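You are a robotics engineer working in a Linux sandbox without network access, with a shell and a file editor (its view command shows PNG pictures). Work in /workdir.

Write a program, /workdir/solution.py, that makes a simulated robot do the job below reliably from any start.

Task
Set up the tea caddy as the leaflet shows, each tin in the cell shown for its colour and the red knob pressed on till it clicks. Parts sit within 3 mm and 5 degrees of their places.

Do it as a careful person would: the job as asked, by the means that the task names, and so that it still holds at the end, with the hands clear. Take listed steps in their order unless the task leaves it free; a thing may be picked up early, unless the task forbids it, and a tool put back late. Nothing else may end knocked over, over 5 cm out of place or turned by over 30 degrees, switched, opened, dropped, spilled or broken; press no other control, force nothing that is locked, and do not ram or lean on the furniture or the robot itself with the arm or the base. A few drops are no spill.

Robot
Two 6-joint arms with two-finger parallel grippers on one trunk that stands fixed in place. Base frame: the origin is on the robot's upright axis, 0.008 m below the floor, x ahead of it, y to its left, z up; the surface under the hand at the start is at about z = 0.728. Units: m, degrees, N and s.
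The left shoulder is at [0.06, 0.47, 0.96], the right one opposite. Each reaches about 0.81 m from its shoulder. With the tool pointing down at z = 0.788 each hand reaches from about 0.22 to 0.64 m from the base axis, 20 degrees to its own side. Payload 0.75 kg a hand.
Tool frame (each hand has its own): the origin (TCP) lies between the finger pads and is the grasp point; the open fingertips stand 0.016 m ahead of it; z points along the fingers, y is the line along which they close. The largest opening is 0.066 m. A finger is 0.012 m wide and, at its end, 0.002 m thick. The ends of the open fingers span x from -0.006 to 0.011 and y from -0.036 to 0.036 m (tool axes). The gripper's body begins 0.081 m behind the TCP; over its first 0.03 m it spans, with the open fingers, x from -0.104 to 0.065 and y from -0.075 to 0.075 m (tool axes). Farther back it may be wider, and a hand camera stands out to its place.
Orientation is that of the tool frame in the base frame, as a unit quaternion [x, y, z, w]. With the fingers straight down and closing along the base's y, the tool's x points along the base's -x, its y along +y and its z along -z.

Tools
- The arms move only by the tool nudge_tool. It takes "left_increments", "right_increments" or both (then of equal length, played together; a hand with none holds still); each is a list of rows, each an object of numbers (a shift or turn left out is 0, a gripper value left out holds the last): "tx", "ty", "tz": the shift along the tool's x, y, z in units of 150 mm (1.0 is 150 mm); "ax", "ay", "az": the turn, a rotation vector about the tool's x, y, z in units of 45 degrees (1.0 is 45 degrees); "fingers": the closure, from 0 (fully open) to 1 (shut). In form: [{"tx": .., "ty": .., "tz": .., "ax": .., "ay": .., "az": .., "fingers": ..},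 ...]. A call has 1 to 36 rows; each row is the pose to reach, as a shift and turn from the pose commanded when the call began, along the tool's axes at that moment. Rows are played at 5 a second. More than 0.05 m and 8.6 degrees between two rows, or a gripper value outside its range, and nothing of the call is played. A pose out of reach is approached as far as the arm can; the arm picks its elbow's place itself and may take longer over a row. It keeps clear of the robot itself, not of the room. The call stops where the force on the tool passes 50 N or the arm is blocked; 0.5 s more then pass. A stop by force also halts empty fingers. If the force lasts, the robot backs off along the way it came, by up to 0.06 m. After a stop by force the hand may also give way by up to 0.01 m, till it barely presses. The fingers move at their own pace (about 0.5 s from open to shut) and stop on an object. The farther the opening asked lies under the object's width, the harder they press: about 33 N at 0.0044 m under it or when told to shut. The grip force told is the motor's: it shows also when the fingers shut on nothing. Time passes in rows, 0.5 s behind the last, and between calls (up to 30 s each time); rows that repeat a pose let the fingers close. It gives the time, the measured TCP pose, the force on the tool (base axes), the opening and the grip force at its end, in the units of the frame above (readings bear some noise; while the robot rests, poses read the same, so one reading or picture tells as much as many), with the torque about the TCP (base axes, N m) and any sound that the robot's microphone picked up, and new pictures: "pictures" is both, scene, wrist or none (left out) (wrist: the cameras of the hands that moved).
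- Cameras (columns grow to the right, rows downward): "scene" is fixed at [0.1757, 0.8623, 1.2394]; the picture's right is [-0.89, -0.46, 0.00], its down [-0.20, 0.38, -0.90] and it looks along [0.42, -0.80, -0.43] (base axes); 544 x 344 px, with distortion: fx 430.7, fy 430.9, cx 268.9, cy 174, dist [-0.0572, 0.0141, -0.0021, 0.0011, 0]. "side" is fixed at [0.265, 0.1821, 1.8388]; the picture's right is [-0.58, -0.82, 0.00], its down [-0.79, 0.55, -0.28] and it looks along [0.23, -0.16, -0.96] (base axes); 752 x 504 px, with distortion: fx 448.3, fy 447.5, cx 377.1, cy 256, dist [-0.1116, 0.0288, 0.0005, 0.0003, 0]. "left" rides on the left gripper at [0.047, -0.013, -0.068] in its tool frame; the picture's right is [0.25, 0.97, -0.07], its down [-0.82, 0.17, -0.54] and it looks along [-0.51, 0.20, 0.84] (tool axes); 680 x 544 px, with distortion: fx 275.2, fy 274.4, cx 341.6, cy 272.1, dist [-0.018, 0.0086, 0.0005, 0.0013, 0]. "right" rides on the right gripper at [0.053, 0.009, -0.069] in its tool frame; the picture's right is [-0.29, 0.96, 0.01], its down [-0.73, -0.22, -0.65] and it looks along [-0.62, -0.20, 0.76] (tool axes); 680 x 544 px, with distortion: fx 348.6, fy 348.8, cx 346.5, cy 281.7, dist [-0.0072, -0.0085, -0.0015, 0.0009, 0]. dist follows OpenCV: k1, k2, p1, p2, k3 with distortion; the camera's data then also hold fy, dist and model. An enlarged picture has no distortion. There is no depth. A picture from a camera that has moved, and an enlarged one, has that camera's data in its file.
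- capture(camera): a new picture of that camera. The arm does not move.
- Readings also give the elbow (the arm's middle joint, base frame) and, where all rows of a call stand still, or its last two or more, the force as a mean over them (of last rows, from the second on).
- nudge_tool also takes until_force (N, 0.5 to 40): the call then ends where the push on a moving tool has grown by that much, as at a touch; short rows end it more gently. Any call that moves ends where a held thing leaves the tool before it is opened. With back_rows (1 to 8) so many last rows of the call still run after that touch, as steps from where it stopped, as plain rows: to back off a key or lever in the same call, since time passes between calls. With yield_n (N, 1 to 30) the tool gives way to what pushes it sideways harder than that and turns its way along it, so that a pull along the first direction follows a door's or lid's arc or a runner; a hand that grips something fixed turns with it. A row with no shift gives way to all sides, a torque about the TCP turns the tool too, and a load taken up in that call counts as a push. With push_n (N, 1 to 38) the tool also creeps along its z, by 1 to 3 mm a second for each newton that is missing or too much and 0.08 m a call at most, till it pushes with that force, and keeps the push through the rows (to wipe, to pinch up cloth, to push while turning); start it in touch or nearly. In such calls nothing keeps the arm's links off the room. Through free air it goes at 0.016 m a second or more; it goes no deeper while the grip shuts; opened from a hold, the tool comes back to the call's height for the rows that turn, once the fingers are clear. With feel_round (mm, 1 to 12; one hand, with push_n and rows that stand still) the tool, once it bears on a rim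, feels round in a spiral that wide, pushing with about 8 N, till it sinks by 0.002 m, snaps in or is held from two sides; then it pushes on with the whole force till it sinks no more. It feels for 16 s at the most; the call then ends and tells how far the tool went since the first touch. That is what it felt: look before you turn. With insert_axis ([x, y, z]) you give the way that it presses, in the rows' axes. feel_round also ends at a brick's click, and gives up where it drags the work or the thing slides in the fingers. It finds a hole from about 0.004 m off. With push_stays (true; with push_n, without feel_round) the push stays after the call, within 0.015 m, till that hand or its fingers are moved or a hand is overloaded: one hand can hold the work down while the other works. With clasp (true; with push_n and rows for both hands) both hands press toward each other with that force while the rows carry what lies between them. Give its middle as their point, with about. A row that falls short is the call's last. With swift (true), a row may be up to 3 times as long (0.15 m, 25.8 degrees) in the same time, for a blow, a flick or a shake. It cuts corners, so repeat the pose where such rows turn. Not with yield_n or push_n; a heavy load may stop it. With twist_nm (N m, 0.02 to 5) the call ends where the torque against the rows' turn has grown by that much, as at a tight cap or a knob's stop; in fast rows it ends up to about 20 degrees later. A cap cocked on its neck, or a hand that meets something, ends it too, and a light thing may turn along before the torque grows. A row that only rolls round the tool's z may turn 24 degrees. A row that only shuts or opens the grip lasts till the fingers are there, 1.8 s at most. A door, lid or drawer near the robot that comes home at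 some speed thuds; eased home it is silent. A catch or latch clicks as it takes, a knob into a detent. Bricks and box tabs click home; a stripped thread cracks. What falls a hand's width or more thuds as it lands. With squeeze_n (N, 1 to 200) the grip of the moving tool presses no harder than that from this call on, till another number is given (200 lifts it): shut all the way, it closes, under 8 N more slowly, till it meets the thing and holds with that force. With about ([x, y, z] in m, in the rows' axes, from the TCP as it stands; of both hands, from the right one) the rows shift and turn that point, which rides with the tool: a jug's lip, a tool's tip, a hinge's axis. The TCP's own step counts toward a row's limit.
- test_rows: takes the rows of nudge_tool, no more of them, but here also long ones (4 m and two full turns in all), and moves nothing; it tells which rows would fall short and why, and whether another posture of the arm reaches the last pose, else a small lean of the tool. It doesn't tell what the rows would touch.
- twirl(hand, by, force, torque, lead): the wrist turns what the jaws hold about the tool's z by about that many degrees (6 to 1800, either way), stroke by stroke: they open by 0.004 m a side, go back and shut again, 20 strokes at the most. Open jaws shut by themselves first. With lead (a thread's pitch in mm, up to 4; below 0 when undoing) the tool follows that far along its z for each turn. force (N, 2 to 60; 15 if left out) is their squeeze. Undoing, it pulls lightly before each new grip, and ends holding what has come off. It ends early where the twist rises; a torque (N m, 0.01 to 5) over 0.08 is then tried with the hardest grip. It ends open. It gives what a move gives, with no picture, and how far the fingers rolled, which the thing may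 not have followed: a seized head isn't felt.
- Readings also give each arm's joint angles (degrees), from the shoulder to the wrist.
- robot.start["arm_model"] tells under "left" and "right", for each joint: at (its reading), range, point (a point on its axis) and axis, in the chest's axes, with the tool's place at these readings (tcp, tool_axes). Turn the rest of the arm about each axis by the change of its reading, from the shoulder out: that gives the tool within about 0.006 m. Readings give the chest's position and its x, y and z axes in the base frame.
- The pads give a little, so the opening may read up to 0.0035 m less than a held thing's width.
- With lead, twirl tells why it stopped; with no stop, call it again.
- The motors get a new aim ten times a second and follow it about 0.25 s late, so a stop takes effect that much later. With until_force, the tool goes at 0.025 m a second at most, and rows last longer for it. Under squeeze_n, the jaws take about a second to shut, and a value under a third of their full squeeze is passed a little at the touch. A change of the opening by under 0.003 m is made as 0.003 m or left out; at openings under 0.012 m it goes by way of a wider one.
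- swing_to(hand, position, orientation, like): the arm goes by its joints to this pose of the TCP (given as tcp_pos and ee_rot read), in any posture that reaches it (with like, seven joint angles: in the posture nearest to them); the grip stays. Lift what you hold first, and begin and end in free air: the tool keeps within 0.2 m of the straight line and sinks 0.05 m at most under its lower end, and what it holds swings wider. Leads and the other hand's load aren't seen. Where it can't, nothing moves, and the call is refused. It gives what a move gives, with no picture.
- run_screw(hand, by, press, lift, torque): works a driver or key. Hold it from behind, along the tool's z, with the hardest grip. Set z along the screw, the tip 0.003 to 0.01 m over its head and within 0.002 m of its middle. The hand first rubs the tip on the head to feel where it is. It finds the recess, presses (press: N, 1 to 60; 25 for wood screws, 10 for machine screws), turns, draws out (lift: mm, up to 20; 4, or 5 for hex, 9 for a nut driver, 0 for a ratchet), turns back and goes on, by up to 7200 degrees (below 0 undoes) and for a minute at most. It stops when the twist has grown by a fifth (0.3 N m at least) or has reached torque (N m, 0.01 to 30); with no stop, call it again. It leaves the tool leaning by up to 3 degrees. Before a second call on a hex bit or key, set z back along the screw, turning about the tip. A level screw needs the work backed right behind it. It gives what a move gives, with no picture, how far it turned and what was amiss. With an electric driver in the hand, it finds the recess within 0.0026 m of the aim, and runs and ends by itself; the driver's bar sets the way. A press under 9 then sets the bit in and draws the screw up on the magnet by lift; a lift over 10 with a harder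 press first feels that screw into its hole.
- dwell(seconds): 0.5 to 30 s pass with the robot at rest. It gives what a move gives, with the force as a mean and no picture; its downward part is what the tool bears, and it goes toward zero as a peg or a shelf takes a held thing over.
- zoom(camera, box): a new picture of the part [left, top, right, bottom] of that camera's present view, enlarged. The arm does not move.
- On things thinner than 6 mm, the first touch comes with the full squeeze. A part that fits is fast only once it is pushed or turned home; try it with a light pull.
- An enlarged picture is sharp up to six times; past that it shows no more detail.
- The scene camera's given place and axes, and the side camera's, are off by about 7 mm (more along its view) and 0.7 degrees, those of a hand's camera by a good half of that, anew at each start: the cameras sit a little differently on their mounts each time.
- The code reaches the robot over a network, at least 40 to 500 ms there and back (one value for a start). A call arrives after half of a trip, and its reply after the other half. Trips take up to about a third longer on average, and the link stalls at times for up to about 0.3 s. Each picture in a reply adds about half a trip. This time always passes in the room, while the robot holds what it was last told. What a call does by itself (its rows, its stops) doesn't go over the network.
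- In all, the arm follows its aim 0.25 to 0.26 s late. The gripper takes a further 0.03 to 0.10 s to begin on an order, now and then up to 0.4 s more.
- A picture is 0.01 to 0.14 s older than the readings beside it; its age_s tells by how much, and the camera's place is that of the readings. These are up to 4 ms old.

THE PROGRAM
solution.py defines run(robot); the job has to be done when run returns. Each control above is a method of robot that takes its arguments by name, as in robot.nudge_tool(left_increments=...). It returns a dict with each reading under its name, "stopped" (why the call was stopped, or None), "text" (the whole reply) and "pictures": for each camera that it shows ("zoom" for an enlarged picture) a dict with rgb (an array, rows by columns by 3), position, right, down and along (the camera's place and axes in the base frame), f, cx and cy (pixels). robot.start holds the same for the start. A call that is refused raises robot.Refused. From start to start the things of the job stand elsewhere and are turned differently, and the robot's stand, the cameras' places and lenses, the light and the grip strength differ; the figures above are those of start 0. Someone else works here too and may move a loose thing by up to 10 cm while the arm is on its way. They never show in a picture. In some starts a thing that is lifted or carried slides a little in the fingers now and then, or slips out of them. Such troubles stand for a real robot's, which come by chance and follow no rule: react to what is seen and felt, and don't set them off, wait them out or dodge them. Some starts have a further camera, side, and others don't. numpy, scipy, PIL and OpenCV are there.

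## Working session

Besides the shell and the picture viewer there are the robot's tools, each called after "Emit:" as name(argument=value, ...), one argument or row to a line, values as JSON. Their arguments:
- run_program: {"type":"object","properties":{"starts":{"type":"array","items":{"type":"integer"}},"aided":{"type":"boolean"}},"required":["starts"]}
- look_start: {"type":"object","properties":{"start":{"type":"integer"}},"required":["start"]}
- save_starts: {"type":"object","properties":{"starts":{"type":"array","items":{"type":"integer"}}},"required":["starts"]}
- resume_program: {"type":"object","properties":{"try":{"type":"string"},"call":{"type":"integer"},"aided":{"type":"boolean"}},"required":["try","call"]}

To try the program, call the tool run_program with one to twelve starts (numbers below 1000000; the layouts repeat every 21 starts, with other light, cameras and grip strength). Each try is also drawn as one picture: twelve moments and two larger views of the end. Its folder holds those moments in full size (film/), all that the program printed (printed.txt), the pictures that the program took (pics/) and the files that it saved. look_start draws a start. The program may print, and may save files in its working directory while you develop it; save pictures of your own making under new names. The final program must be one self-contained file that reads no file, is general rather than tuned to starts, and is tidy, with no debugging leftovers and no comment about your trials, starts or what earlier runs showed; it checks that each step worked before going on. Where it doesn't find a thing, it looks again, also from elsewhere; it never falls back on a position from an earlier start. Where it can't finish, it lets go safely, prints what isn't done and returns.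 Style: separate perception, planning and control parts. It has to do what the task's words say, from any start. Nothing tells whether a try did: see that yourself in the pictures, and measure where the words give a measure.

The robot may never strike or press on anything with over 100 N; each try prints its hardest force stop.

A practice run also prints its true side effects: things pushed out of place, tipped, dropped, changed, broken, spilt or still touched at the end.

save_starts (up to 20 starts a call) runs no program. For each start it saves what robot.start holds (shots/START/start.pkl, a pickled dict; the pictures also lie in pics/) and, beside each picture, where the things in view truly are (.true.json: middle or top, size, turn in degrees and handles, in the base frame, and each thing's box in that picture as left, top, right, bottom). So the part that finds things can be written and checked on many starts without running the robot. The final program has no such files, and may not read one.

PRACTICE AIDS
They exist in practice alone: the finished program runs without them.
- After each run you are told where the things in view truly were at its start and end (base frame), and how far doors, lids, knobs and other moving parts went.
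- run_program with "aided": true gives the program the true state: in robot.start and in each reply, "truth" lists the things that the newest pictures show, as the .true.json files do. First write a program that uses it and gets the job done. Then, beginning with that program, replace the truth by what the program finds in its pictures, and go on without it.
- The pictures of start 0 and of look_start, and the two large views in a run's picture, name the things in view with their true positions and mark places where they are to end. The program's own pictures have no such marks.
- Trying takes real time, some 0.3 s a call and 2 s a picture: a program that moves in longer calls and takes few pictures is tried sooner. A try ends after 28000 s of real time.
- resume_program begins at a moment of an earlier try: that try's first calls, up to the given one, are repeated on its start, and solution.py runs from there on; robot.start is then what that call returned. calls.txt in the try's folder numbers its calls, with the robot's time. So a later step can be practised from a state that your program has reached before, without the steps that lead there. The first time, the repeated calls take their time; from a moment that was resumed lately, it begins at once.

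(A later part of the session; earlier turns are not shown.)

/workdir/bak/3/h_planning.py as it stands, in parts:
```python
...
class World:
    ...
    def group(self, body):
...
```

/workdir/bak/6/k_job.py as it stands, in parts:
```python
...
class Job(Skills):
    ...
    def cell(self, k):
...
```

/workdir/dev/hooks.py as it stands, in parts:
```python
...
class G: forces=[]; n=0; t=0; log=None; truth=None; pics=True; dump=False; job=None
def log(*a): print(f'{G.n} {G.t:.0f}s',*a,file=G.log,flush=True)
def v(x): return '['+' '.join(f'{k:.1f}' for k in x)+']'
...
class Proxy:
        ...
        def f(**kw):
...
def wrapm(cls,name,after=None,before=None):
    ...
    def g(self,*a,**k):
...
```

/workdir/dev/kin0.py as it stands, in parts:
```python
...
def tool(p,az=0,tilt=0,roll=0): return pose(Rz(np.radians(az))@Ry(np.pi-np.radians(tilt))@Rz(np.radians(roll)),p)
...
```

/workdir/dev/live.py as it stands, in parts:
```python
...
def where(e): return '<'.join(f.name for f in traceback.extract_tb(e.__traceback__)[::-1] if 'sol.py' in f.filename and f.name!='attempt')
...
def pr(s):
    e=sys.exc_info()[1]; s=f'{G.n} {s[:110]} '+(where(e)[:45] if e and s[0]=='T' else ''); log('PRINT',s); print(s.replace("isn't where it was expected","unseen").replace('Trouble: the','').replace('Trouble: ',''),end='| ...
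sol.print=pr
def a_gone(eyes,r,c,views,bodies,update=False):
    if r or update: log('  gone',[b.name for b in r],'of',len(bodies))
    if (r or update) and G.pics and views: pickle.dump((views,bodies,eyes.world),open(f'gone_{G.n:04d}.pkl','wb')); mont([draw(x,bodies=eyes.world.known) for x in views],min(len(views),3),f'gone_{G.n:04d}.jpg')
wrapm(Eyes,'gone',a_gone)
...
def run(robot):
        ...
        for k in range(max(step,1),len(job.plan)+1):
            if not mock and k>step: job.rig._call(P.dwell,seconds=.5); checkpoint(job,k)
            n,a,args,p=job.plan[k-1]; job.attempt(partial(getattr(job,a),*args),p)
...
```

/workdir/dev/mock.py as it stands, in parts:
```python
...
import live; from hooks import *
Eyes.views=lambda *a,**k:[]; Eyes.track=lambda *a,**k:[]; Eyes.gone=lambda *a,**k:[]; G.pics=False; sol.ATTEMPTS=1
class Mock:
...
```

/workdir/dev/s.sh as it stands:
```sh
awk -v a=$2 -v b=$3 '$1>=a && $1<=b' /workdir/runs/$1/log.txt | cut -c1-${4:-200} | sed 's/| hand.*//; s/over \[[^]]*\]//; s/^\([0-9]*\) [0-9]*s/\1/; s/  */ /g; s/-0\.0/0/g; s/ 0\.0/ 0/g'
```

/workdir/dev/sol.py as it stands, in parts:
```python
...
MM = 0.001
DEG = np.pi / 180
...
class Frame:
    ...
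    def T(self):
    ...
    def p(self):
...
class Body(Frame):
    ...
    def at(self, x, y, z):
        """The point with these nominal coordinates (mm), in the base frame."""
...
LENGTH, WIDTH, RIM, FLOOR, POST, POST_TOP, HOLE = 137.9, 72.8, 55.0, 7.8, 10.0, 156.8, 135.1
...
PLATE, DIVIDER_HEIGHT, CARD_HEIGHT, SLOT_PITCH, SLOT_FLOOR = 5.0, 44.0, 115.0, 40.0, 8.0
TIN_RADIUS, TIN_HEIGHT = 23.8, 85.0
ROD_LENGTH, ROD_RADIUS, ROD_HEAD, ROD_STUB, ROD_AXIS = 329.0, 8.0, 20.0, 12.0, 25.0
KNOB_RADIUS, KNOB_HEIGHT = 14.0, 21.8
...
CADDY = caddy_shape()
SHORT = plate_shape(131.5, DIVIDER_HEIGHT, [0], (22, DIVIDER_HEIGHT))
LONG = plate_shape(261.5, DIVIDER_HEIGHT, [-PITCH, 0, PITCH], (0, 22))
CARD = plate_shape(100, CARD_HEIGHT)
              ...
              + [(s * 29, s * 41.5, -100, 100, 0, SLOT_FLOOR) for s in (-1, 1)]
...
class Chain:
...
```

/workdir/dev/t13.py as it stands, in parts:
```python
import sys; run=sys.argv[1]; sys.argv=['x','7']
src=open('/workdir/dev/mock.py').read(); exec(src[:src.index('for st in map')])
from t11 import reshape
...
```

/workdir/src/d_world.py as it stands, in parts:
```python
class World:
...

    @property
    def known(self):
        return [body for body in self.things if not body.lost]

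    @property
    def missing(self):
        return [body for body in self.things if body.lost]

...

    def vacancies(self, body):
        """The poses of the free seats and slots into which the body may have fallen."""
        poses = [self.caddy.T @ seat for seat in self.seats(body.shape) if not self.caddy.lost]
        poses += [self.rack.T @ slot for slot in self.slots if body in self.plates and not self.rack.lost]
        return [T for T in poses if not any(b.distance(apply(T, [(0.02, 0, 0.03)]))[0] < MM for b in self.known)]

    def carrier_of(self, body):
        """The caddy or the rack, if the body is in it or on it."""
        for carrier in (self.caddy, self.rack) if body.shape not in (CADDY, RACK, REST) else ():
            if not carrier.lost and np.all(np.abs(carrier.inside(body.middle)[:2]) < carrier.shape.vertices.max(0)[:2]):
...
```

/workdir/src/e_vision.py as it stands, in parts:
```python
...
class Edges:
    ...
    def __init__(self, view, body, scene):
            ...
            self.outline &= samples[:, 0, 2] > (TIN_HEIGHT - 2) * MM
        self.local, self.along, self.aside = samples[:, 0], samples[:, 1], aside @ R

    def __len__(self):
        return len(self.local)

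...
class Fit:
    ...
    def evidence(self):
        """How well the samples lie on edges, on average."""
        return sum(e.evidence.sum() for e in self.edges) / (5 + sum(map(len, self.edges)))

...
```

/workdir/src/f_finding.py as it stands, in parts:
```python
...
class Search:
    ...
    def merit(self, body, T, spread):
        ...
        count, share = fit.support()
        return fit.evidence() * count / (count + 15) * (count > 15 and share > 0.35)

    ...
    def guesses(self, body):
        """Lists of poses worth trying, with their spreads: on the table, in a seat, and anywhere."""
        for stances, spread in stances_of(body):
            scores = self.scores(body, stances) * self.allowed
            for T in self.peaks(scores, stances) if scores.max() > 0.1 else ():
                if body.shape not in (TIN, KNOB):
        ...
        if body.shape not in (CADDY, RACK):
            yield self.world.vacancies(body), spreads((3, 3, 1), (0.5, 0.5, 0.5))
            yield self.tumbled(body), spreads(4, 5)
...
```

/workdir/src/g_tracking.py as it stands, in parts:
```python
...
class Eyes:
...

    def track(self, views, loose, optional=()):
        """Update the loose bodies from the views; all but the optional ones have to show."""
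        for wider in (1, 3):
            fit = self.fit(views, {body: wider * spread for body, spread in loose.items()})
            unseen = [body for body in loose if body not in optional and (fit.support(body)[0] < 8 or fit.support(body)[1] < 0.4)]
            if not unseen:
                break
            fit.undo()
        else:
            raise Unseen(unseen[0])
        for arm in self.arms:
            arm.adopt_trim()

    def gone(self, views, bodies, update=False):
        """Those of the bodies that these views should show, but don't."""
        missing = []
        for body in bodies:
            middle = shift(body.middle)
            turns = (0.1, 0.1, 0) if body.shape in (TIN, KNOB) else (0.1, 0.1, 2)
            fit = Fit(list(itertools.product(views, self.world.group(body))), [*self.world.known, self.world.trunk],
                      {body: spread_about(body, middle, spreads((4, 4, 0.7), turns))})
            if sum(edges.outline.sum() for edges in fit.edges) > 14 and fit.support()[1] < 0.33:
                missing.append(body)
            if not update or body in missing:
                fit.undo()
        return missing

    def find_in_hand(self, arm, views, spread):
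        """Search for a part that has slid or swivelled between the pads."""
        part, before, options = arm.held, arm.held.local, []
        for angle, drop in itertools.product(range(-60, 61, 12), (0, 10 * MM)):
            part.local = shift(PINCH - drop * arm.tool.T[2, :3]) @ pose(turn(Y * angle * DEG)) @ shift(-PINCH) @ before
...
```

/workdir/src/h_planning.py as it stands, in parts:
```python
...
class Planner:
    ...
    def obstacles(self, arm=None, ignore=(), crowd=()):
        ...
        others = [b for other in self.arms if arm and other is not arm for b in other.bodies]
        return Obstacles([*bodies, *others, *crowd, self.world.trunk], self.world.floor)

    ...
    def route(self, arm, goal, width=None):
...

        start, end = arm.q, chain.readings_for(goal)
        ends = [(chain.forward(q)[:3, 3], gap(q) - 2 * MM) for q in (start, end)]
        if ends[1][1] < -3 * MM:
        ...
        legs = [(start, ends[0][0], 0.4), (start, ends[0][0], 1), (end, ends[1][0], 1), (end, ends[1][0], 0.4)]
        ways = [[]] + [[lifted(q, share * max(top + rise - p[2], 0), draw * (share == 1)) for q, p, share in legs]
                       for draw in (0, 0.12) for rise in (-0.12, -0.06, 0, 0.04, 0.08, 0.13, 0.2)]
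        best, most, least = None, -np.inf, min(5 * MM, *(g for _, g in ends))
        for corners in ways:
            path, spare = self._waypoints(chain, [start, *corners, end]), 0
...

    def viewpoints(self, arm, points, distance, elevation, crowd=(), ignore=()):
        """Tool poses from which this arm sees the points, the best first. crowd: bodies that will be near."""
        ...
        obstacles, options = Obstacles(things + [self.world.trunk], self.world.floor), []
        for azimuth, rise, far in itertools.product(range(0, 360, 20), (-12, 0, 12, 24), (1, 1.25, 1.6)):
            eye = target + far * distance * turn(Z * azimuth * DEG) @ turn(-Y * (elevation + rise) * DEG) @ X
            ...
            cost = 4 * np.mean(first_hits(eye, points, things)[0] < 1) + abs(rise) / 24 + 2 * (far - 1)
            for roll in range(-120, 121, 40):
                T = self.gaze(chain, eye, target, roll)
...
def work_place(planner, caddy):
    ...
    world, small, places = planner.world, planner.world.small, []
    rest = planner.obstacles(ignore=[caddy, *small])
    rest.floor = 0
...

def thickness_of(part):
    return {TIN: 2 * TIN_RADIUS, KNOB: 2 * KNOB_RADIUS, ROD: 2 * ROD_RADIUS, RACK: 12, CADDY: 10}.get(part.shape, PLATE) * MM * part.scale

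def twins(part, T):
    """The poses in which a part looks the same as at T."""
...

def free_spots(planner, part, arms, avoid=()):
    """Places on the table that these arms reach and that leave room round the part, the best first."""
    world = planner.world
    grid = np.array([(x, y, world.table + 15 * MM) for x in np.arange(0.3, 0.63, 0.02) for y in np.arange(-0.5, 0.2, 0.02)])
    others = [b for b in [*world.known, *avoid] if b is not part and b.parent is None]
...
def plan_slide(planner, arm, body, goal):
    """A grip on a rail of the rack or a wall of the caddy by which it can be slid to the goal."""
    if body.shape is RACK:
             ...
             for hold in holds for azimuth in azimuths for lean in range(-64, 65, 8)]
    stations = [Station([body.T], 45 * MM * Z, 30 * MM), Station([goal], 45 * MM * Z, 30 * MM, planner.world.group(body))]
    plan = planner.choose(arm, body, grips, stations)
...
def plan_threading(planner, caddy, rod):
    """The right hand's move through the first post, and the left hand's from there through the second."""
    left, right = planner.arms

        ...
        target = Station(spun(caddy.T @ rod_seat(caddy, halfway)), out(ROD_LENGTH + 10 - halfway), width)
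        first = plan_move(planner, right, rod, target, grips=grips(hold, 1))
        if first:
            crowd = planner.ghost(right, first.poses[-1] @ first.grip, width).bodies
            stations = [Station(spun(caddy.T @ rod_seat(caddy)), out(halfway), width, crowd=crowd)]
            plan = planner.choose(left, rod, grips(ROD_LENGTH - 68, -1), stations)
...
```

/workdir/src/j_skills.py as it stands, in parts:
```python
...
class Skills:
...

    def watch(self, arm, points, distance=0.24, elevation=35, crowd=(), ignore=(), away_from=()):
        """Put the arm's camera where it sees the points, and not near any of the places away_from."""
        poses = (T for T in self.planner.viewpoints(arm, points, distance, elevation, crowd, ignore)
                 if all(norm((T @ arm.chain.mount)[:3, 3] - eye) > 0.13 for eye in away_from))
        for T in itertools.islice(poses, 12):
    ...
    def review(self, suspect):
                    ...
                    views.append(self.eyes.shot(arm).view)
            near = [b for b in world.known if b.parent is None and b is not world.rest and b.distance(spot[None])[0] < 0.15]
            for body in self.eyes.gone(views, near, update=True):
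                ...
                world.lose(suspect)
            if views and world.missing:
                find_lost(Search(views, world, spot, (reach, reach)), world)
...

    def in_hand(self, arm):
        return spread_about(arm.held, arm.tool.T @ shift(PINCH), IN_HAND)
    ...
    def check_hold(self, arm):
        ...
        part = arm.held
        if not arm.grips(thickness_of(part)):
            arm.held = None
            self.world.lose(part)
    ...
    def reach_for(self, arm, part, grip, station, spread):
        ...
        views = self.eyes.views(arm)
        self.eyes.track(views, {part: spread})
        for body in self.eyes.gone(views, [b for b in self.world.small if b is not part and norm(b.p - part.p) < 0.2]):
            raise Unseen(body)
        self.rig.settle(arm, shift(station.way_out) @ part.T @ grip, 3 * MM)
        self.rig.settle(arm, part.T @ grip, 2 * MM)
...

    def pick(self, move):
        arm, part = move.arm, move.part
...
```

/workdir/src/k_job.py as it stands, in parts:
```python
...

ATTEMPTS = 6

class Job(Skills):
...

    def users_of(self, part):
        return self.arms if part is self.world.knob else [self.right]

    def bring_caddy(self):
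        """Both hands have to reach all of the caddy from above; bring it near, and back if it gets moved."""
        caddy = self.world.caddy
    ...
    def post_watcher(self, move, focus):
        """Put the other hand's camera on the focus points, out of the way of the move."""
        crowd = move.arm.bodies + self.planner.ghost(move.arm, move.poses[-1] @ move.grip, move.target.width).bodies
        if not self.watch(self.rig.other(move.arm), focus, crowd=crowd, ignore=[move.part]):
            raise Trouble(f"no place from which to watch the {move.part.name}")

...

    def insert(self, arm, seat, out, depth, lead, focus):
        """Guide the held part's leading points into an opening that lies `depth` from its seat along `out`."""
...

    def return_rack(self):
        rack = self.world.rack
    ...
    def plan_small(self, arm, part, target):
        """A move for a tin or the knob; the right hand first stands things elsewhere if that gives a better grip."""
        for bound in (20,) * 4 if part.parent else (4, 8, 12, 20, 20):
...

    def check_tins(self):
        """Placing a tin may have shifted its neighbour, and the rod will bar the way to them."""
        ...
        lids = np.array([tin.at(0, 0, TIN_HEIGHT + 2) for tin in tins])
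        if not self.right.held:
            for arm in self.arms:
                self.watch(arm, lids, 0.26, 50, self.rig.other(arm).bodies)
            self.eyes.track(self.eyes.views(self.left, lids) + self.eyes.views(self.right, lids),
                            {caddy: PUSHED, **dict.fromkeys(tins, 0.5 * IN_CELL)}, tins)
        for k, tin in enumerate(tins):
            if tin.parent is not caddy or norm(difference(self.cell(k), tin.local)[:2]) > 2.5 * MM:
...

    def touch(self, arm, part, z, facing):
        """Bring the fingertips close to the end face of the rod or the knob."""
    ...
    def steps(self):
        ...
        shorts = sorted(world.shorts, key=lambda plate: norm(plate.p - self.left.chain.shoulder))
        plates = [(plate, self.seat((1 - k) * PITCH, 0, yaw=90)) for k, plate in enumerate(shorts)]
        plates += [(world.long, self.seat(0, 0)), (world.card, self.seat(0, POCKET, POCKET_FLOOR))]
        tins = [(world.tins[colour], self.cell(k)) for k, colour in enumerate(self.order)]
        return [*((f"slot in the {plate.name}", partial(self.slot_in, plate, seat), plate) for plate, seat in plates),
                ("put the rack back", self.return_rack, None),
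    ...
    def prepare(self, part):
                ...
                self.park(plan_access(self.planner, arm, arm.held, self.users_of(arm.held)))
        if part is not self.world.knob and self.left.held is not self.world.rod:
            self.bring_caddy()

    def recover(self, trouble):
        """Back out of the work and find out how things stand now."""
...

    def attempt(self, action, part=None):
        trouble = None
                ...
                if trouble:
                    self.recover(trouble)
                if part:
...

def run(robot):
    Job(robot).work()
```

View /workdir/v/a.jpg

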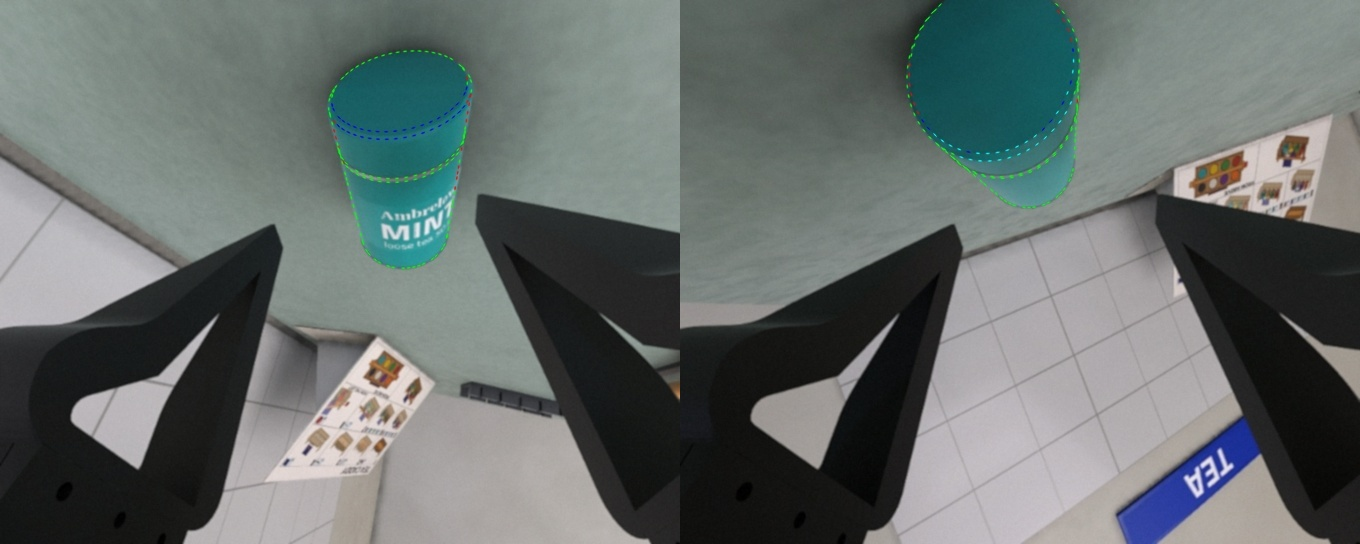

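```bash
cd /workdir && cat > /tmp/e.py <<'E'
from dev.ed import *
sub('src/e_vision.py','''        self.local, self.along, self.aside = samples[:, 0], samples[:, 1], aside @ R
''','''        self.local, self.along, self.aside = samples[:, 0], samples[:, 1], aside @ R
        telltale = (behind == -2) | (body.shape is KNOB) & (np.linalg.norm(self.local[:, :2], axis=1) < 11 * MM)
        self.weight = np.where(telltale, 4, 1)   # band and bore tell which end is up
''')
sub('src/e_vision.py','sum(e.evidence.sum() for e in self.edges) / (5 + sum(map(len, self.edges)))','sum(e.evidence @ e.weight for e in self.edges) / (15 + sum(e.weight.sum() for e in self.edges))')
sub('src/f_finding.py','fit.evidence() * count / (count + 15) * (','fit.evidence() * (')
cut('src/g_tracking.py','    def track(self','    def gone(','''    def track(self, views, loose, optional=()):
        """Update the loose bodies from the views; all but the optional ones have to show."""
        expected, best, most = {body: body.local for body in loose}, None, -1
        for wider in (1, 3):
            fit = self.fit(views, {body: wider * spread for body, spread in loose.items()})
            fit.undo()
            shares = {body: fit.support(body)[1] * (fit.support(body)[0] >= 8) for body in loose if body not in optional}
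            if min(shares.values(), default=1) > most + 0.1 * (most >= 0.4):
                best, most, weakest = fit, min(shares.values(), default=1), min(shares, key=shares.get, default=None)
            if most > 0.7:
                break
        if most < 0.4:
            raise Unseen(weakest)
        best.redo()
        for arm in self.arms:
            arm.adopt_trim()
        for body, local in expected.items():
            if body.parent and np.abs(apply(local, body.shape.vertices) - apply(body.local, body.shape.vertices)).max() > 2 * MM:
                self.prefer(views, body, local, 0.25 * loose[body])

    def prefer(self, views, part, local, spread, favour=1.0):
        """A wide search may end on a neighbouring edge; take this other pose if it fits the views better."""
        options = []
        for start, factor in ((part.local, 1), (local, favour)):
            part.local = start
            fit = Fit([(view, part) for view in views], [*self.world.known, self.world.trunk], {part: spread}, (1, 0.4))
            options.append((factor * fit.evidence(), part.local))
        part.local = max(options, key=lambda option: option[0])[1]
        return options[1][0] > options[0][0]

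''')
# planner
sub('src/h_planning.py','[*bodies, *others, *crowd, self.world.trunk], self.world.floor)','[*bodies, *others, *crowd, self.world.trunk], self.world.table)')
sub('src/h_planning.py','''        start, end = arm.q, chain.readings_for(goal)
''','''        start, end, floor = arm.q, chain.readings_for(goal), self.world.floor
        rising = bool(self.world.missing) and min(arm.tool.p[2], goal[2, 3]) < floor + 40 * MM
        obstacles.floor = self.world.table if rising else floor
''')
cut('src/h_planning.py','        ways = [[]] + [[lifted','        best, most, least','''        ways = [[lifted(q, share * max(top + rise - p[2], 0), draw * (share == 1)) for q, p, share in legs]
                for draw in (0, 0.12) for rise in (-0.12, -0.06, 0, 0.04, 0.08, 0.13, 0.2) if top + rise > floor]
''')
sub('src/h_planning.py','        for corners in ways:','        for corners in ways if rising else [[], *ways]:')
cut('src/h_planning.py','    def viewpoints(self','        for azimuth, rise, far in','''    def viewpoints(self, arm, points, distance, elevation, crowd=(), ignore=(), along=None):
        """Tool poses from which this arm sees the points, the best first.

        crowd: bodies that will be near. along: a line along which to look, if that can be done.
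        """
        chain, target = arm.chain, points.mean(0)
        things = [b for b in [*self.world.known, self.world.trunk, *crowd] if b not in ignore and not b.rides_on(arm.tool)]
        obstacles, options = Obstacles(things, self.world.floor), []
''')
sub('src/h_planning.py','''            for roll in range(-120, 121, 40):''','''            if along is not None:
                cost += 6 * max(0.65 - abs(unit(eye - target) @ along), 0)
            for roll in range(-120, 121, 40):''')
sub('src/h_planning.py','''    rest = planner.obstacles(ignore=[caddy, *small])''','''    rest = planner.obstacles(ignore=[*world.group(caddy), *small, *(arm.held for arm in planner.arms)])''')
sub('src/j_skills.py','ignore=(), away_from=()):','ignore=(), along=None, away_from=()):')
sub('src/j_skills.py','elevation, crowd, ignore)\n','elevation, crowd, ignore, along)\n')
cut('src/k_job.py','        crowd = move.arm.bodies + self.planner.ghost','            raise Trouble(f"no place from','''        hand = self.planner.ghost(move.arm, move.poses[-1] @ move.grip, move.target.width)
        if not self.watch(self.rig.other(move.arm), focus, crowd=move.arm.bodies + hand.bodies, ignore=[move.part],
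                          along=hand.tool.T[:3, 1]):
''')
sub('src/k_job.py','''"""Put the other hand's camera on the focus points, out of the way of the move."""''','''"""Put the other hand's camera on the focus points, out of the way of the move and across its own camera's view."""''')
sub('src/j_skills.py','''        self.eyes.track(views, {part: spread})
''','''        self.eyes.track(views, {part: spread})
        if part.shape in (TIN, KNOB) and not part.upright and self.eyes.prefer(views, part, part.flipped(part.local), spread, 0.9):
            raise Trouble(f"the {part.name} lies the other way round")
''')
cut('src/k_job.py','    def recover(self','    def attempt(','''    def recover(self, trouble, part):
        """Back out of the work and find out how things stand now."""
        for arm in sorted(self.arms, key=lambda arm: bool(arm.held)):
            if arm.held:
                with contextlib.suppress(Unseen):
                    self.check_hold(arm)
            self.withdraw(arm)
        body = next(iter(self.world.missing), trouble.body if isinstance(trouble, Unseen) else part)
        holder = self.holder_of(body)
        if body and not holder:
            self.review(body)
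        elif holder and isinstance(trouble, Unseen):
            self.eyes.find_in_hand(holder, self.eyes.views(self.left) + self.eyes.views(self.right), self.in_hand(holder))

''')
sub('src/k_job.py','self.recover(trouble)','self.recover(trouble, part)')
sub('src/k_job.py','ATTEMPTS = 6','ATTEMPTS = 10')
sub('src/j_skills.py','''    def in_hand(self''','''    def holder_of(self, part):
        return next((arm for arm in self.arms if part and arm.held is part), None)

    def in_hand(self''')
cut('src/j_skills.py','            near = [b for b in world.known if b.parent is None','            if views and world.missing:','''            near = [b for b in world.known if b.parent is None and b is not world.rest and b.distance(spot[None])[0] < reach]
            for body in self.eyes.gone(views, near, update=True):
                world.lose(body)
            if suspect.parent and not world.missing:
                world.lose(suspect)
''')
E
PYTHONPATH=. python3 /tmp/e.py && python3 build.py
```

```text
2532 lines
```

```bash
cd /workdir && cat > /tmp/e.py <<'E'
from dev.ed import *
# ---------- world
sub('src/d_world.py','''        return [T for T in poses if not any(''','''        return [body.T] + [T for T in poses if not any(''')
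sub('src/d_world.py','"""The poses of the free seats and slots into which the body may have fallen."""','"""The body\'s last pose, and those of the free seats and slots into which it may have fallen."""')
sub('src/d_world.py','''        """The caddy or the rack, if the body is in it or on it."""
''','''        """The caddy, the rack or the rod, if the body is in it or on it."""
        if body is self.knob and not self.rod.lost and norm(body.middle - self.rod.at(0, 0, ROD_LENGTH)) < 12 * MM:
            return self.rod
        if body is self.rod and self.rod_to_go is not None:
            return self.caddy
''')
sub('src/d_world.py','''    def vacancies(self''','''    @property
    def rod_to_go(self):
        """How far the rod is from home (nominal mm) once it lies in the first post's hole; else None."""
        hole = self.rod.inside(self.caddy.at(LENGTH + POST, 0, HOLE)) / MM
        return hole[2] - ROD_HEAD if norm(hole[:2]) < 6 and hole[2] < ROD_LENGTH else None

    def vacancies(self''')
cut('src/f_finding.py','''        for stances, spread in stances_of(body):
            scores = self.scores(body, stances) * self.allowed
            for T in self.peaks''','            scores = self.scores(body','''        vacancies = self.world.vacancies(body)
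        for stances, spread in stances_of(body):
''')
sub('src/f_finding.py','yield self.world.vacancies(body), ','yield vacancies, ')
# ---------- planning
cut('src/h_planning.py','def thickness_of','def twins','''def edge_grips(plate):
    """Grips across the height of a divider that lies flat."""
    return [(abs(x) / 40 + (lean / 30) ** 2, pose(turn(X * np.pi / 2), (plate.shape.centre + x * MM * X) * plate.scale)
             @ pinch(np.zeros(3), azimuth, lean))
            for x in (-24, 24, -42, 42) for azimuth in (0, 180) for lean in range(-48, 49, 8) if plate.shape is not CARD]


def thickness_of(part, grip=pose()):
    """What lies between the pads, with the tool at this pose in the part's frame."""
    plate = DIVIDER_HEIGHT if abs(grip[2, 1]) > 0.7 else PLATE
    size = {TIN: 2 * TIN_RADIUS, KNOB: 2 * KNOB_RADIUS, ROD: 2 * ROD_RADIUS, RACK: 12, CADDY: 10}.get(part.shape, plate)
    return size * MM * part.scale


''')
sub('src/h_planning.py','for y in np.arange(-0.5, 0.2, 0.02)])','for y in np.arange(-0.5, 0.5, 0.02)])')
sub('src/h_planning.py','def free_spots(','''def plan_lift(planner, arm, plate):
    """Any grip by which a fallen plate can be lifted."""
    upside_down = [(cost + 1, plate.flipped(pose()) @ grip) for cost, grip in grips_on(plate)]
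    moves = []
    for grips in (grips_on(plate) + upside_down, edge_grips(plate)):
        if grips:
            stations = [Station(spun(plate.T, 2), 50 * MM * Z, min(thickness_of(plate, grips[0][1]) + 16 * MM, OPENING))]
            plan = planner.choose(arm, plate, grips, stations)
            moves += [Move(arm, plate, stations, plan)] if plan else []
    if not moves:
        raise Trouble(f"no grip for the {plate.name}")
    return min(moves, key=lambda move: move.cost)


def plan_exchange(planner, giver, taker, target):
    """The taker's move with the giver's plate, from a pose in the air between the arms to the target."""
    plate, best = giver.held, None
    obstacles = planner.obstacles(ignore=[plate])
    for rise, yaw, roll in itertools.product((0.2, 0.27), range(0, 360, 30), (-45, 45, -65, 65, -25, 25, -85, 85)):
        T = pose(turn(Z * yaw * DEG) @ turn(X * roll * DEG), (0.45, 0, planner.world.table + rise)) @ shift(-plate.shape.centre)
        if giver.chain.strain(T @ inverse(plate.local)) < 0.8:
            offering = planner.ghost(giver, T @ inverse(plate.local), min(giver.width + 16 * MM, OPENING))
            if obstacles.gap([plate.copy_at(T), *offering.outer], 25 * MM) > 20 * MM:
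                stations = [Station([T], 45 * MM * T[:3, 2], 24 * MM, crowd=offering.bodies), target]
                plan = planner.choose(taker, plate, grips_on(plate), stations, best.cost if best else 20)
                best = Move(taker, plate, stations, plan) if plan else best
    if best is None:
        raise Trouble(f"the hands can't pass the {plate.name}")
    return best


def free_spots(''')
cut('src/h_planning.py','    """A grip on a rail of the rack or','    stations = [Station([body.T]','''    """A grip on a rail of the rack, or on a wall or post of the caddy, by which it can be slid to the goal."""
    if body.shape is RACK:
        holds = [((x, y, 16), 90) for x in (-35, 35) for y in (-60, -20, 20, 60)]
    else:
        holds = [((x, y, RIM - 14), 0) for x in (-97, -32, 32, 97) for y in (5 - WIDTH, WIDTH - 5) if y < 0 or abs(x) > 70]
        holds += [((end * (LENGTH + POST / 2), 0, 108), 90) for end in (-1, 1)]
    grips = [((lean / 35) ** 2 + norm(hold[:2]) / 40, pinch(np.array(hold) * MM * body.scale, azimuth + half, lean))
             for hold, azimuth in holds for half in (0, 180) for lean in range(-64, 65, 8)]
''')
# ---------- skills
sub('src/j_skills.py','''        if not arm.grips(thickness_of(part)):
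            arm.held = None''','''        if not arm.grips(thickness_of(part, inverse(part.local))):
            arm.held = None''')
sub('src/j_skills.py','''        if not arm.grips(thickness_of(part)):
            self.let_go''','''        if not arm.grips(thickness_of(part, grip)):
            self.let_go''')
sub('src/j_skills.py','''    def in_hand(self''','''    def hand_for(self, part):
        return self.holder_of(part) or min(self.arms, key=lambda arm: norm(part.middle - arm.chain.shoulder))

    def in_hand(self''')
sub('src/j_skills.py','''    def pick(self''','''    def take_over(self, taker, grip, station):
        """Take the part out of the other hand, which then backs off."""
        giver = self.rig.other(taker)
        self.reach_for(taker, giver.held, grip, station, self.in_hand(giver))
        self.take(taker, giver.held, grip)
        giver.held = taker.exit = None
        self.let_go(giver, min(giver.width + 20 * MM, OPENING))
        self.back_off(giver, 45 * MM)

    def pick(self''')
# ---------- job
cut('src/k_job.py','    def users_of','    def bring_caddy','''    def users_of(self, part):
        """The hands that have to reach a parked part."""
        return list({self.hand_for(part), self.left}) if part is self.world.knob else [self.hand_for(part)]

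''')
cut('src/k_job.py','    def insert(self','    def return_rack','''    def insert(self, arm, seat, depth, foot, focus):
        """Guide the held plate's foot into grooves whose mouths lie `depth` above its seat."""
        plate, caddy, rig = arm.held, self.world.caddy, self.rig

        def goal(rise):
            return caddy.T @ shift(rise * Z) @ seat @ inverse(plate.local)

        self.align(arm, focus)
        for slack in np.linspace(3, 5, 4) * MM:
            rig.settle(arm, goal(depth + 7 * MM), 2.5 * MM, apply(plate.local, foot))
            self.align(arm, focus)
            rig.settle(arm, goal(depth + 2.5 * MM), 1.1 * MM, apply(plate.local, foot))
            if rig.feed(arm, goal(-0.5 * MM), -Z, plate.local[:3, 3]) < slack:
                rig.relax(arm)
                self.align(arm, focus, [plate])
                if rig.feed(arm, goal(slack - MM), -Z, plate.local[:3, 3]) < slack:
                    return
        raise Trouble(f"the {plate.name} doesn't go in")

    def plan_plate(self, plate, target):
        """A move for a divider or the card; first the rack is drawn near, or a fallen one is passed from hand to hand."""
        arm, rack = self.hand_for(plate), self.world.rack
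        move = plan_move(self.planner, arm, plate, target, 10)
        if move is None and plate.parent is rack and plate.upright:
            self.rack_home = rack.T if self.rack_home is None else self.rack_home
            self.slide(arm, rack, nearer_rack(self.planner, arm, rack, plate, target))
        move = move or plan_move(self.planner, arm, plate, target)
        if move is None:
            if not arm.held:
                self.pick(plan_lift(self.planner, arm, plate))
            move = plan_exchange(self.planner, arm, self.rig.other(arm), target)
            self.travel(arm, move.poses[0] @ inverse(plate.local))
            self.check_hold(arm)
            self.track_held(arm, self.eyes.views(arm), {})
            self.take_over(move.arm, move.grip, move.source)
        return move

    def slot_in(self, plate, seat):
        """Lower a divider or the card into its grooves."""
        caddy = self.world.caddy
        foot = np.outer((-1, 0, 1), X) * plate.shape.vertices[:, 0].max() * plate.scale

        def seated():
            return plate.parent is caddy and plate.upright and any(
                np.abs(apply(plate.local, foot) - apply(T, foot)).max() < 2.8 * MM for T in spun(seat, 2))

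        if seated():
            return
        depth = RIM * MM * caddy.scale - seat[2, 3]
        hover = ((POST_TOP if plate.shape is LONG else RIM) * caddy.scale + 12) * MM
        move = self.plan_plate(plate, Station(twins(plate, caddy.T @ seat), hover * Z, thickness_of(plate) + 8 * MM))
        seat = inverse(caddy.T) @ move.poses[-1]
        focus = apply(move.poses[-1], np.vstack([foot + (depth + rise * MM) * Z for rise in (3, 25)]))
        self.fetch(move)
        self.post_watcher(move, focus)
        self.insert(move.arm, seat, depth, foot, focus)
        if apply(twist(self.leave_seated(move, seat, SEATED)), foot)[:, 2].max() > 2.5 * MM:
            raise Trouble(f"the {plate.name} isn't down")

''')
cut('src/k_job.py','        """A move for a tin or the knob; the right','    def check_tins','''        """A move for a tin or the knob; things are first stood elsewhere if that gives a better grip."""
        for bound in (20,) * 4 if part.parent else (4, 8, 12, 20, 20):
            move = plan_move(self.planner, arm, part, target, bound)
            if move:
                return move
            giver = self.hand_for(part)
            self.park(giver is not arm and plan_handover(self.planner, giver, arm, part, target)
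                      or plan_access(self.planner, giver, part, self.users_of(part)))
        raise Trouble(f"no grip for the {part.name}")

    def off_middle(self, tin, cell):
        return norm(tin.local[:3, 3] - cell[:3, 3]) if tin.parent is self.world.caddy and tin.upright else np.inf

    def stand_in(self, tin, cell):
        """Stand a tin in its cell, and take it up again while it stands too far from the middle."""
        for within in (1.6, 2.0, 2.1, 2.3):
            if self.off_middle(tin, cell) > within * MM:
                self.lower_tin(tin, cell)
        if self.off_middle(tin, cell) > 2.6 * MM:
            raise Trouble(f"the {tin.name} stands off the middle of its cell")

    def lower_tin(self, tin, cell):
        arm, caddy, rig = self.hand_for(tin), self.world.caddy, self.rig
        inside = self.off_middle(tin, cell) < 15 * MM
        target = Station(spun(caddy.T @ cell), (TIN_HEIGHT * tin.scale + 20) * MM * Z, thickness_of(tin) + 8 * MM)
        move = self.plan_small(arm, tin, target)
        seat = inverse(caddy.T) @ move.poses[-1]
        focus = apply(move.poses[-1], corners((-18, -18, 55), (18, 18, TIN_HEIGHT)) * MM * tin.scale)

        def goal(rise):
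            return shift(rise * Z) @ caddy.T @ seat @ inverse(tin.local)

        (self.pick if inside else self.fetch)(move)
        self.post_watcher(move, focus)
        if not inside:
            self.align(arm, focus)
            for rise in (target.way_out[2] - 5 * MM, RIM * MM):
                rig.settle(arm, goal(rise), 2.5 * MM, tin.local[:3, 3])
        rig.settle(arm, goal(7 * MM), 2.5 * MM, tin.local[:3, 3])
        self.align(arm, focus)
        for within in np.geomspace(0.8, 2, 9) * MM:
            rig.follow({arm: arm.line(goal(2 * MM))})
            if norm(difference(shift(2 * MM * Z) @ caddy.T @ seat, tin.T)[:3] * (1, 1, 0.5)) < within:
                break
        self.leave_seated(move, seat, IN_CELL)

''')
sub('src/k_job.py','''        if not self.right.held:
            for arm in self.arms:
                self.watch''','''        if not any(arm.held for arm in self.arms):
            for arm in self.arms:
                self.watch''')
cut('src/k_job.py','        for k, tin in enumerate(tins):','    def touch(self','''        for tin, cell in zip(tins, self.world.seats(TIN)):
            if self.off_middle(tin, cell) > 2.5 * MM:
                self.stand_in(tin, cell)

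    # ---- the handle ----

    def lead_through(self, move, face):
        """Lead the rod through the post whose near face lies at this x of the caddy.

        The caddy slides away when the rod catches, so each stretch is checked by eye.
        """
        arm, rod, caddy, rig = move.arm, move.part, self.world.caddy, self.rig
        seat, tip = inverse(caddy.T) @ move.poses[-1], ROD_LENGTH * MM * rod.scale * Z
        depth, shoulder = face * MM * caddy.scale - apply(seat, tip)[0], (ROD_STUB + 3) * MM * rod.scale
        focus = caddy.outside(corners((face + 3, -10, HOLE - 10), (face + 40, 10, HOLE + 10)) * MM)

        def to_go():
            return (inverse(caddy.T) @ rod.T - seat)[0, 3]

        def goal(back):
            aside = min(catches // 2, 1.5) * MM * turn(X * 2.4 * catches) @ Z * (back > depth - shoulder - 10 * MM)
            return caddy.T @ shift(back * X + aside) @ seat @ inverse(rod.local)

        self.post_watcher(move, focus)
        self.align(arm, focus)
        for catches in range(8):
            if to_go() > depth:
                rig.settle(arm, goal(depth + 7 * MM), 2.5 * MM, apply(rod.local, tip))
                self.align(arm, focus)
            rig.settle(arm, goal(min(to_go() + 5 * MM, depth + 2.5 * MM)), 1.1 * MM, apply(rod.local, tip))
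            aimed = to_go()
            while to_go() < aimed + 3.5 * MM:
                if to_go() < 3 * MM:
                    return
                aimed = depth - shoulder - 5 * MM if to_go() > depth - shoulder else to_go() - 60 * MM
                aimed = aimed if aimed > 6 * MM else -0.5 * MM
                rig.feed(arm, goal(aimed), -caddy.T[:3, 0], apply(rod.local, tip))
                rig.relax(arm)
                self.align(arm, focus, [rod])
        raise Trouble("the rod doesn't go in")

    def thread_rod(self):
        """The right hand leads the rod through its post; the left takes it over and leads it through the other."""
        world, caddy, rod, left, right = self.world, self.world.caddy, self.world.rod, self.left, self.right
        if rod.parent is caddy and world.rod_to_go is not None and world.rod_to_go < 5:
            return
        if not left.held:
            first, second = plan_threading(self.planner, caddy, rod)
            if first:
                (self.fetch if world.rod_to_go is None else self.pick)(first)
                right.exit = unit(first.target.way_out), (first.poses[-1] @ first.grip)[:3, 3] + first.target.way_out
                self.lead_through(first, LENGTH + POST)
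            rod.local = rod.local @ pose(turn(Z * yaw_of(inverse(rod.T) @ second.poses[-1])))
            above = Station([rod.T], -45 * MM * (rod.T @ second.grip)[:3, 2], second.target.width)
            if right.held:
                self.take_over(left, second.grip, above)
            else:
                self.reach_for(left, rod, second.grip, above, LYING_ROUND)
                self.take(left, rod, second.grip)
                left.exit = None
        move = plan_rod_home(self.planner, caddy, rod)
        seat = inverse(caddy.T) @ move.poses[-1]
        self.lead_through(move, -LENGTH)
        self.leave_seated(move, seat, THREADED)

''')
cut('src/h_planning.py','''    """The right hand's move through the first post''','    left, right = planner.arms','''    """The right hand's move through the first post, if still needed, and the left hand's through the second."""
''')
cut('src/h_planning.py','        first = plan_move(planner, right, rod, target','            stations = [Station(spun(caddy.T @ rod_seat(caddy)), out','''        through = not right.held and (planner.world.rod_to_go or np.inf) < halfway + 40
        first = None if through else plan_move(planner, right, rod, target, grips=grips(hold, 1))
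        if first or through:
            crowd = planner.ghost(right, first.poses[-1] @ first.grip, width).bodies if first else []
''')
cut('src/k_job.py','        plates = [(plate, self.seat((1 - k)','        return [*((f"slot in','''        plates = zip([*shorts, world.long, world.card], [*world.seats(SHORT), *world.seats(LONG), *world.seats(CARD)])
        tins = zip([world.tins[colour] for colour in self.order], world.seats(TIN))
''')
sub('src/k_job.py','if part is not self.world.knob and self.left.held is not self.world.rod:','if self.world.knob.parent is not self.world.rod and (part is self.world.knob or self.world.rod_to_go is None):')
# ---------- dev
s=open('dev/live.py').read()
s=s.replace("def run(robot):","""import os,json,re
CFG=json.load(open('/workdir/dev/plan.json')).get((re.findall(r'start(\\d+)',os.getcwd()) or [''])[-1],{})
_follow=Rig.follow
def follow(rig,paths,widths=None):
    st=[f.name for f in traceback.extract_stack()]
    for arm,path in paths.items():
        for d in CFG.get('drop',[]):
            if arm.held and d[0] in arm.held.name and d[1] in st:
                CFG['drop'].remove(d); _follow(rig,{arm:path[:max(1,int(len(path)*d[2]))]}); log('TESTDROP',d,v(arm.held.middle/MM))
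                rig.grip({arm:min(arm.width+.012,.066)}); rig.grip({arm:0}); raise Stopped('TEST')
    _follow(rig,paths,widths)
Rig.follow=follow
def a_locate(s,r,c,b):
    if G.pics and G.n>40: pickle.dump((s.views,b,s.world,c),open(f'loc_{G.n:04d}.pkl','wb')); mont([draw(x,bodies=[b],scene=s.world.known) for x in s.views],3,f'loc_{G.n:04d}.jpg')
wrapm(Search,'locate',a_locate,lambda s,b:b.T)
def run(robot):""").replace("            if not mock and k>step","            if k not in CFG.get('steps',[k]): continue\n            if not mock and k>step")
s=s.replace("s=f'{G.n} {s[:110]} '+(where(e)[:45]","s=re.sub(r'stopped in row.*left the tool.*','DROP',s); s=f'{G.n} {s[:90]} '+(where(e)[:32]")
s=s.replace("    if (r or update) and G.pics and views:","    if r and G.pics and views:")
open('dev/live.py','w').write(s); open('dev/plan.json','w').write('{}')
sub('dev/mock.py','Eyes.gone=lambda *a,**k:[];','Eyes.gone=Eyes.prefer=lambda *a,**k:[];')
E
PYTHONPATH=. python3 /tmp/e.py && python3 build.py
bash dev/mockall.sh | cut -c1-150
```

```text
2653 lines
## 0 l 46 lean 21 r 21 lean 0 DONE 354 sim 797s calls 354 cpu 15s
## 1 l 38 lean 14 r 17 lean 0 DONE 393 sim 887s calls 393 cpu 15s
## 2 l 46 lean 21 r 21 lean 0 DONE 370 sim 825s calls 370 cpu 16s
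## 3 l 24 lean 14 r 19 lean 0 DONE 372 sim 795s calls 372 cpu 17s
## 4 l 24 lean 0 r 21 lean 0 DONE 434 sim 912s calls 434 cpu 16s
## 5 l 52 lean 28 r 26 lean 0 DONE 379 sim 807s calls 379 cpu 15s
## 6 l 43 lean 21 r 25 lean 0 DONE 396 sim 862s calls 396 cpu 17s
## 7 l 25 lean 21 r 24 lean 10 DONE 379 sim 830s calls 379 cpu 16s
## 8 l 45 lean 28 r 21 lean 0 DONE 394 sim 841s calls 394 cpu 14s
## 9 l 18 lean 7 r 26 lean 0 DONE 367 sim 801s calls 367 cpu 14s
## 10 l 26 lean 14 r 25 lean 0 DONE 366 sim 784s calls 366 cpu 15s
## 11 l 34 lean 14 r 30 lean 0 DONE 403 sim 848s calls 403 cpu 15s
## 12 l 45 lean 21 r 18 lean 0 DONE 364 sim 785s calls 364 cpu 14s
## 13 l 41 lean 28 r 23 lean 0 DONE 378 sim 828s calls 378 cpu 15s
## 14 l 22 lean 7 r 26 lean 0 DONE 369 sim 787s calls 369 cpu 16s
## 15 l 41 lean 21 r 24 lean 0 DONE 367 sim 804s calls 367 cpu 16s
## 16 l 34 lean 21 r 20 lean 0 DONE 377 sim 808s calls 377 cpu 16s
## 17 8  caddy unseen. take<pick<slide<bring_caddy<prep| GAVE UP sim 22s calls 11 cpu 1s
## 18 l 34 lean 21 r 25 lean 0 DONE 437 sim 879s calls 437 cpu 19s
## 19 l 24 lean 7 r 26 lean 0 DONE 368 sim 782s calls 368 cpu 16s
```

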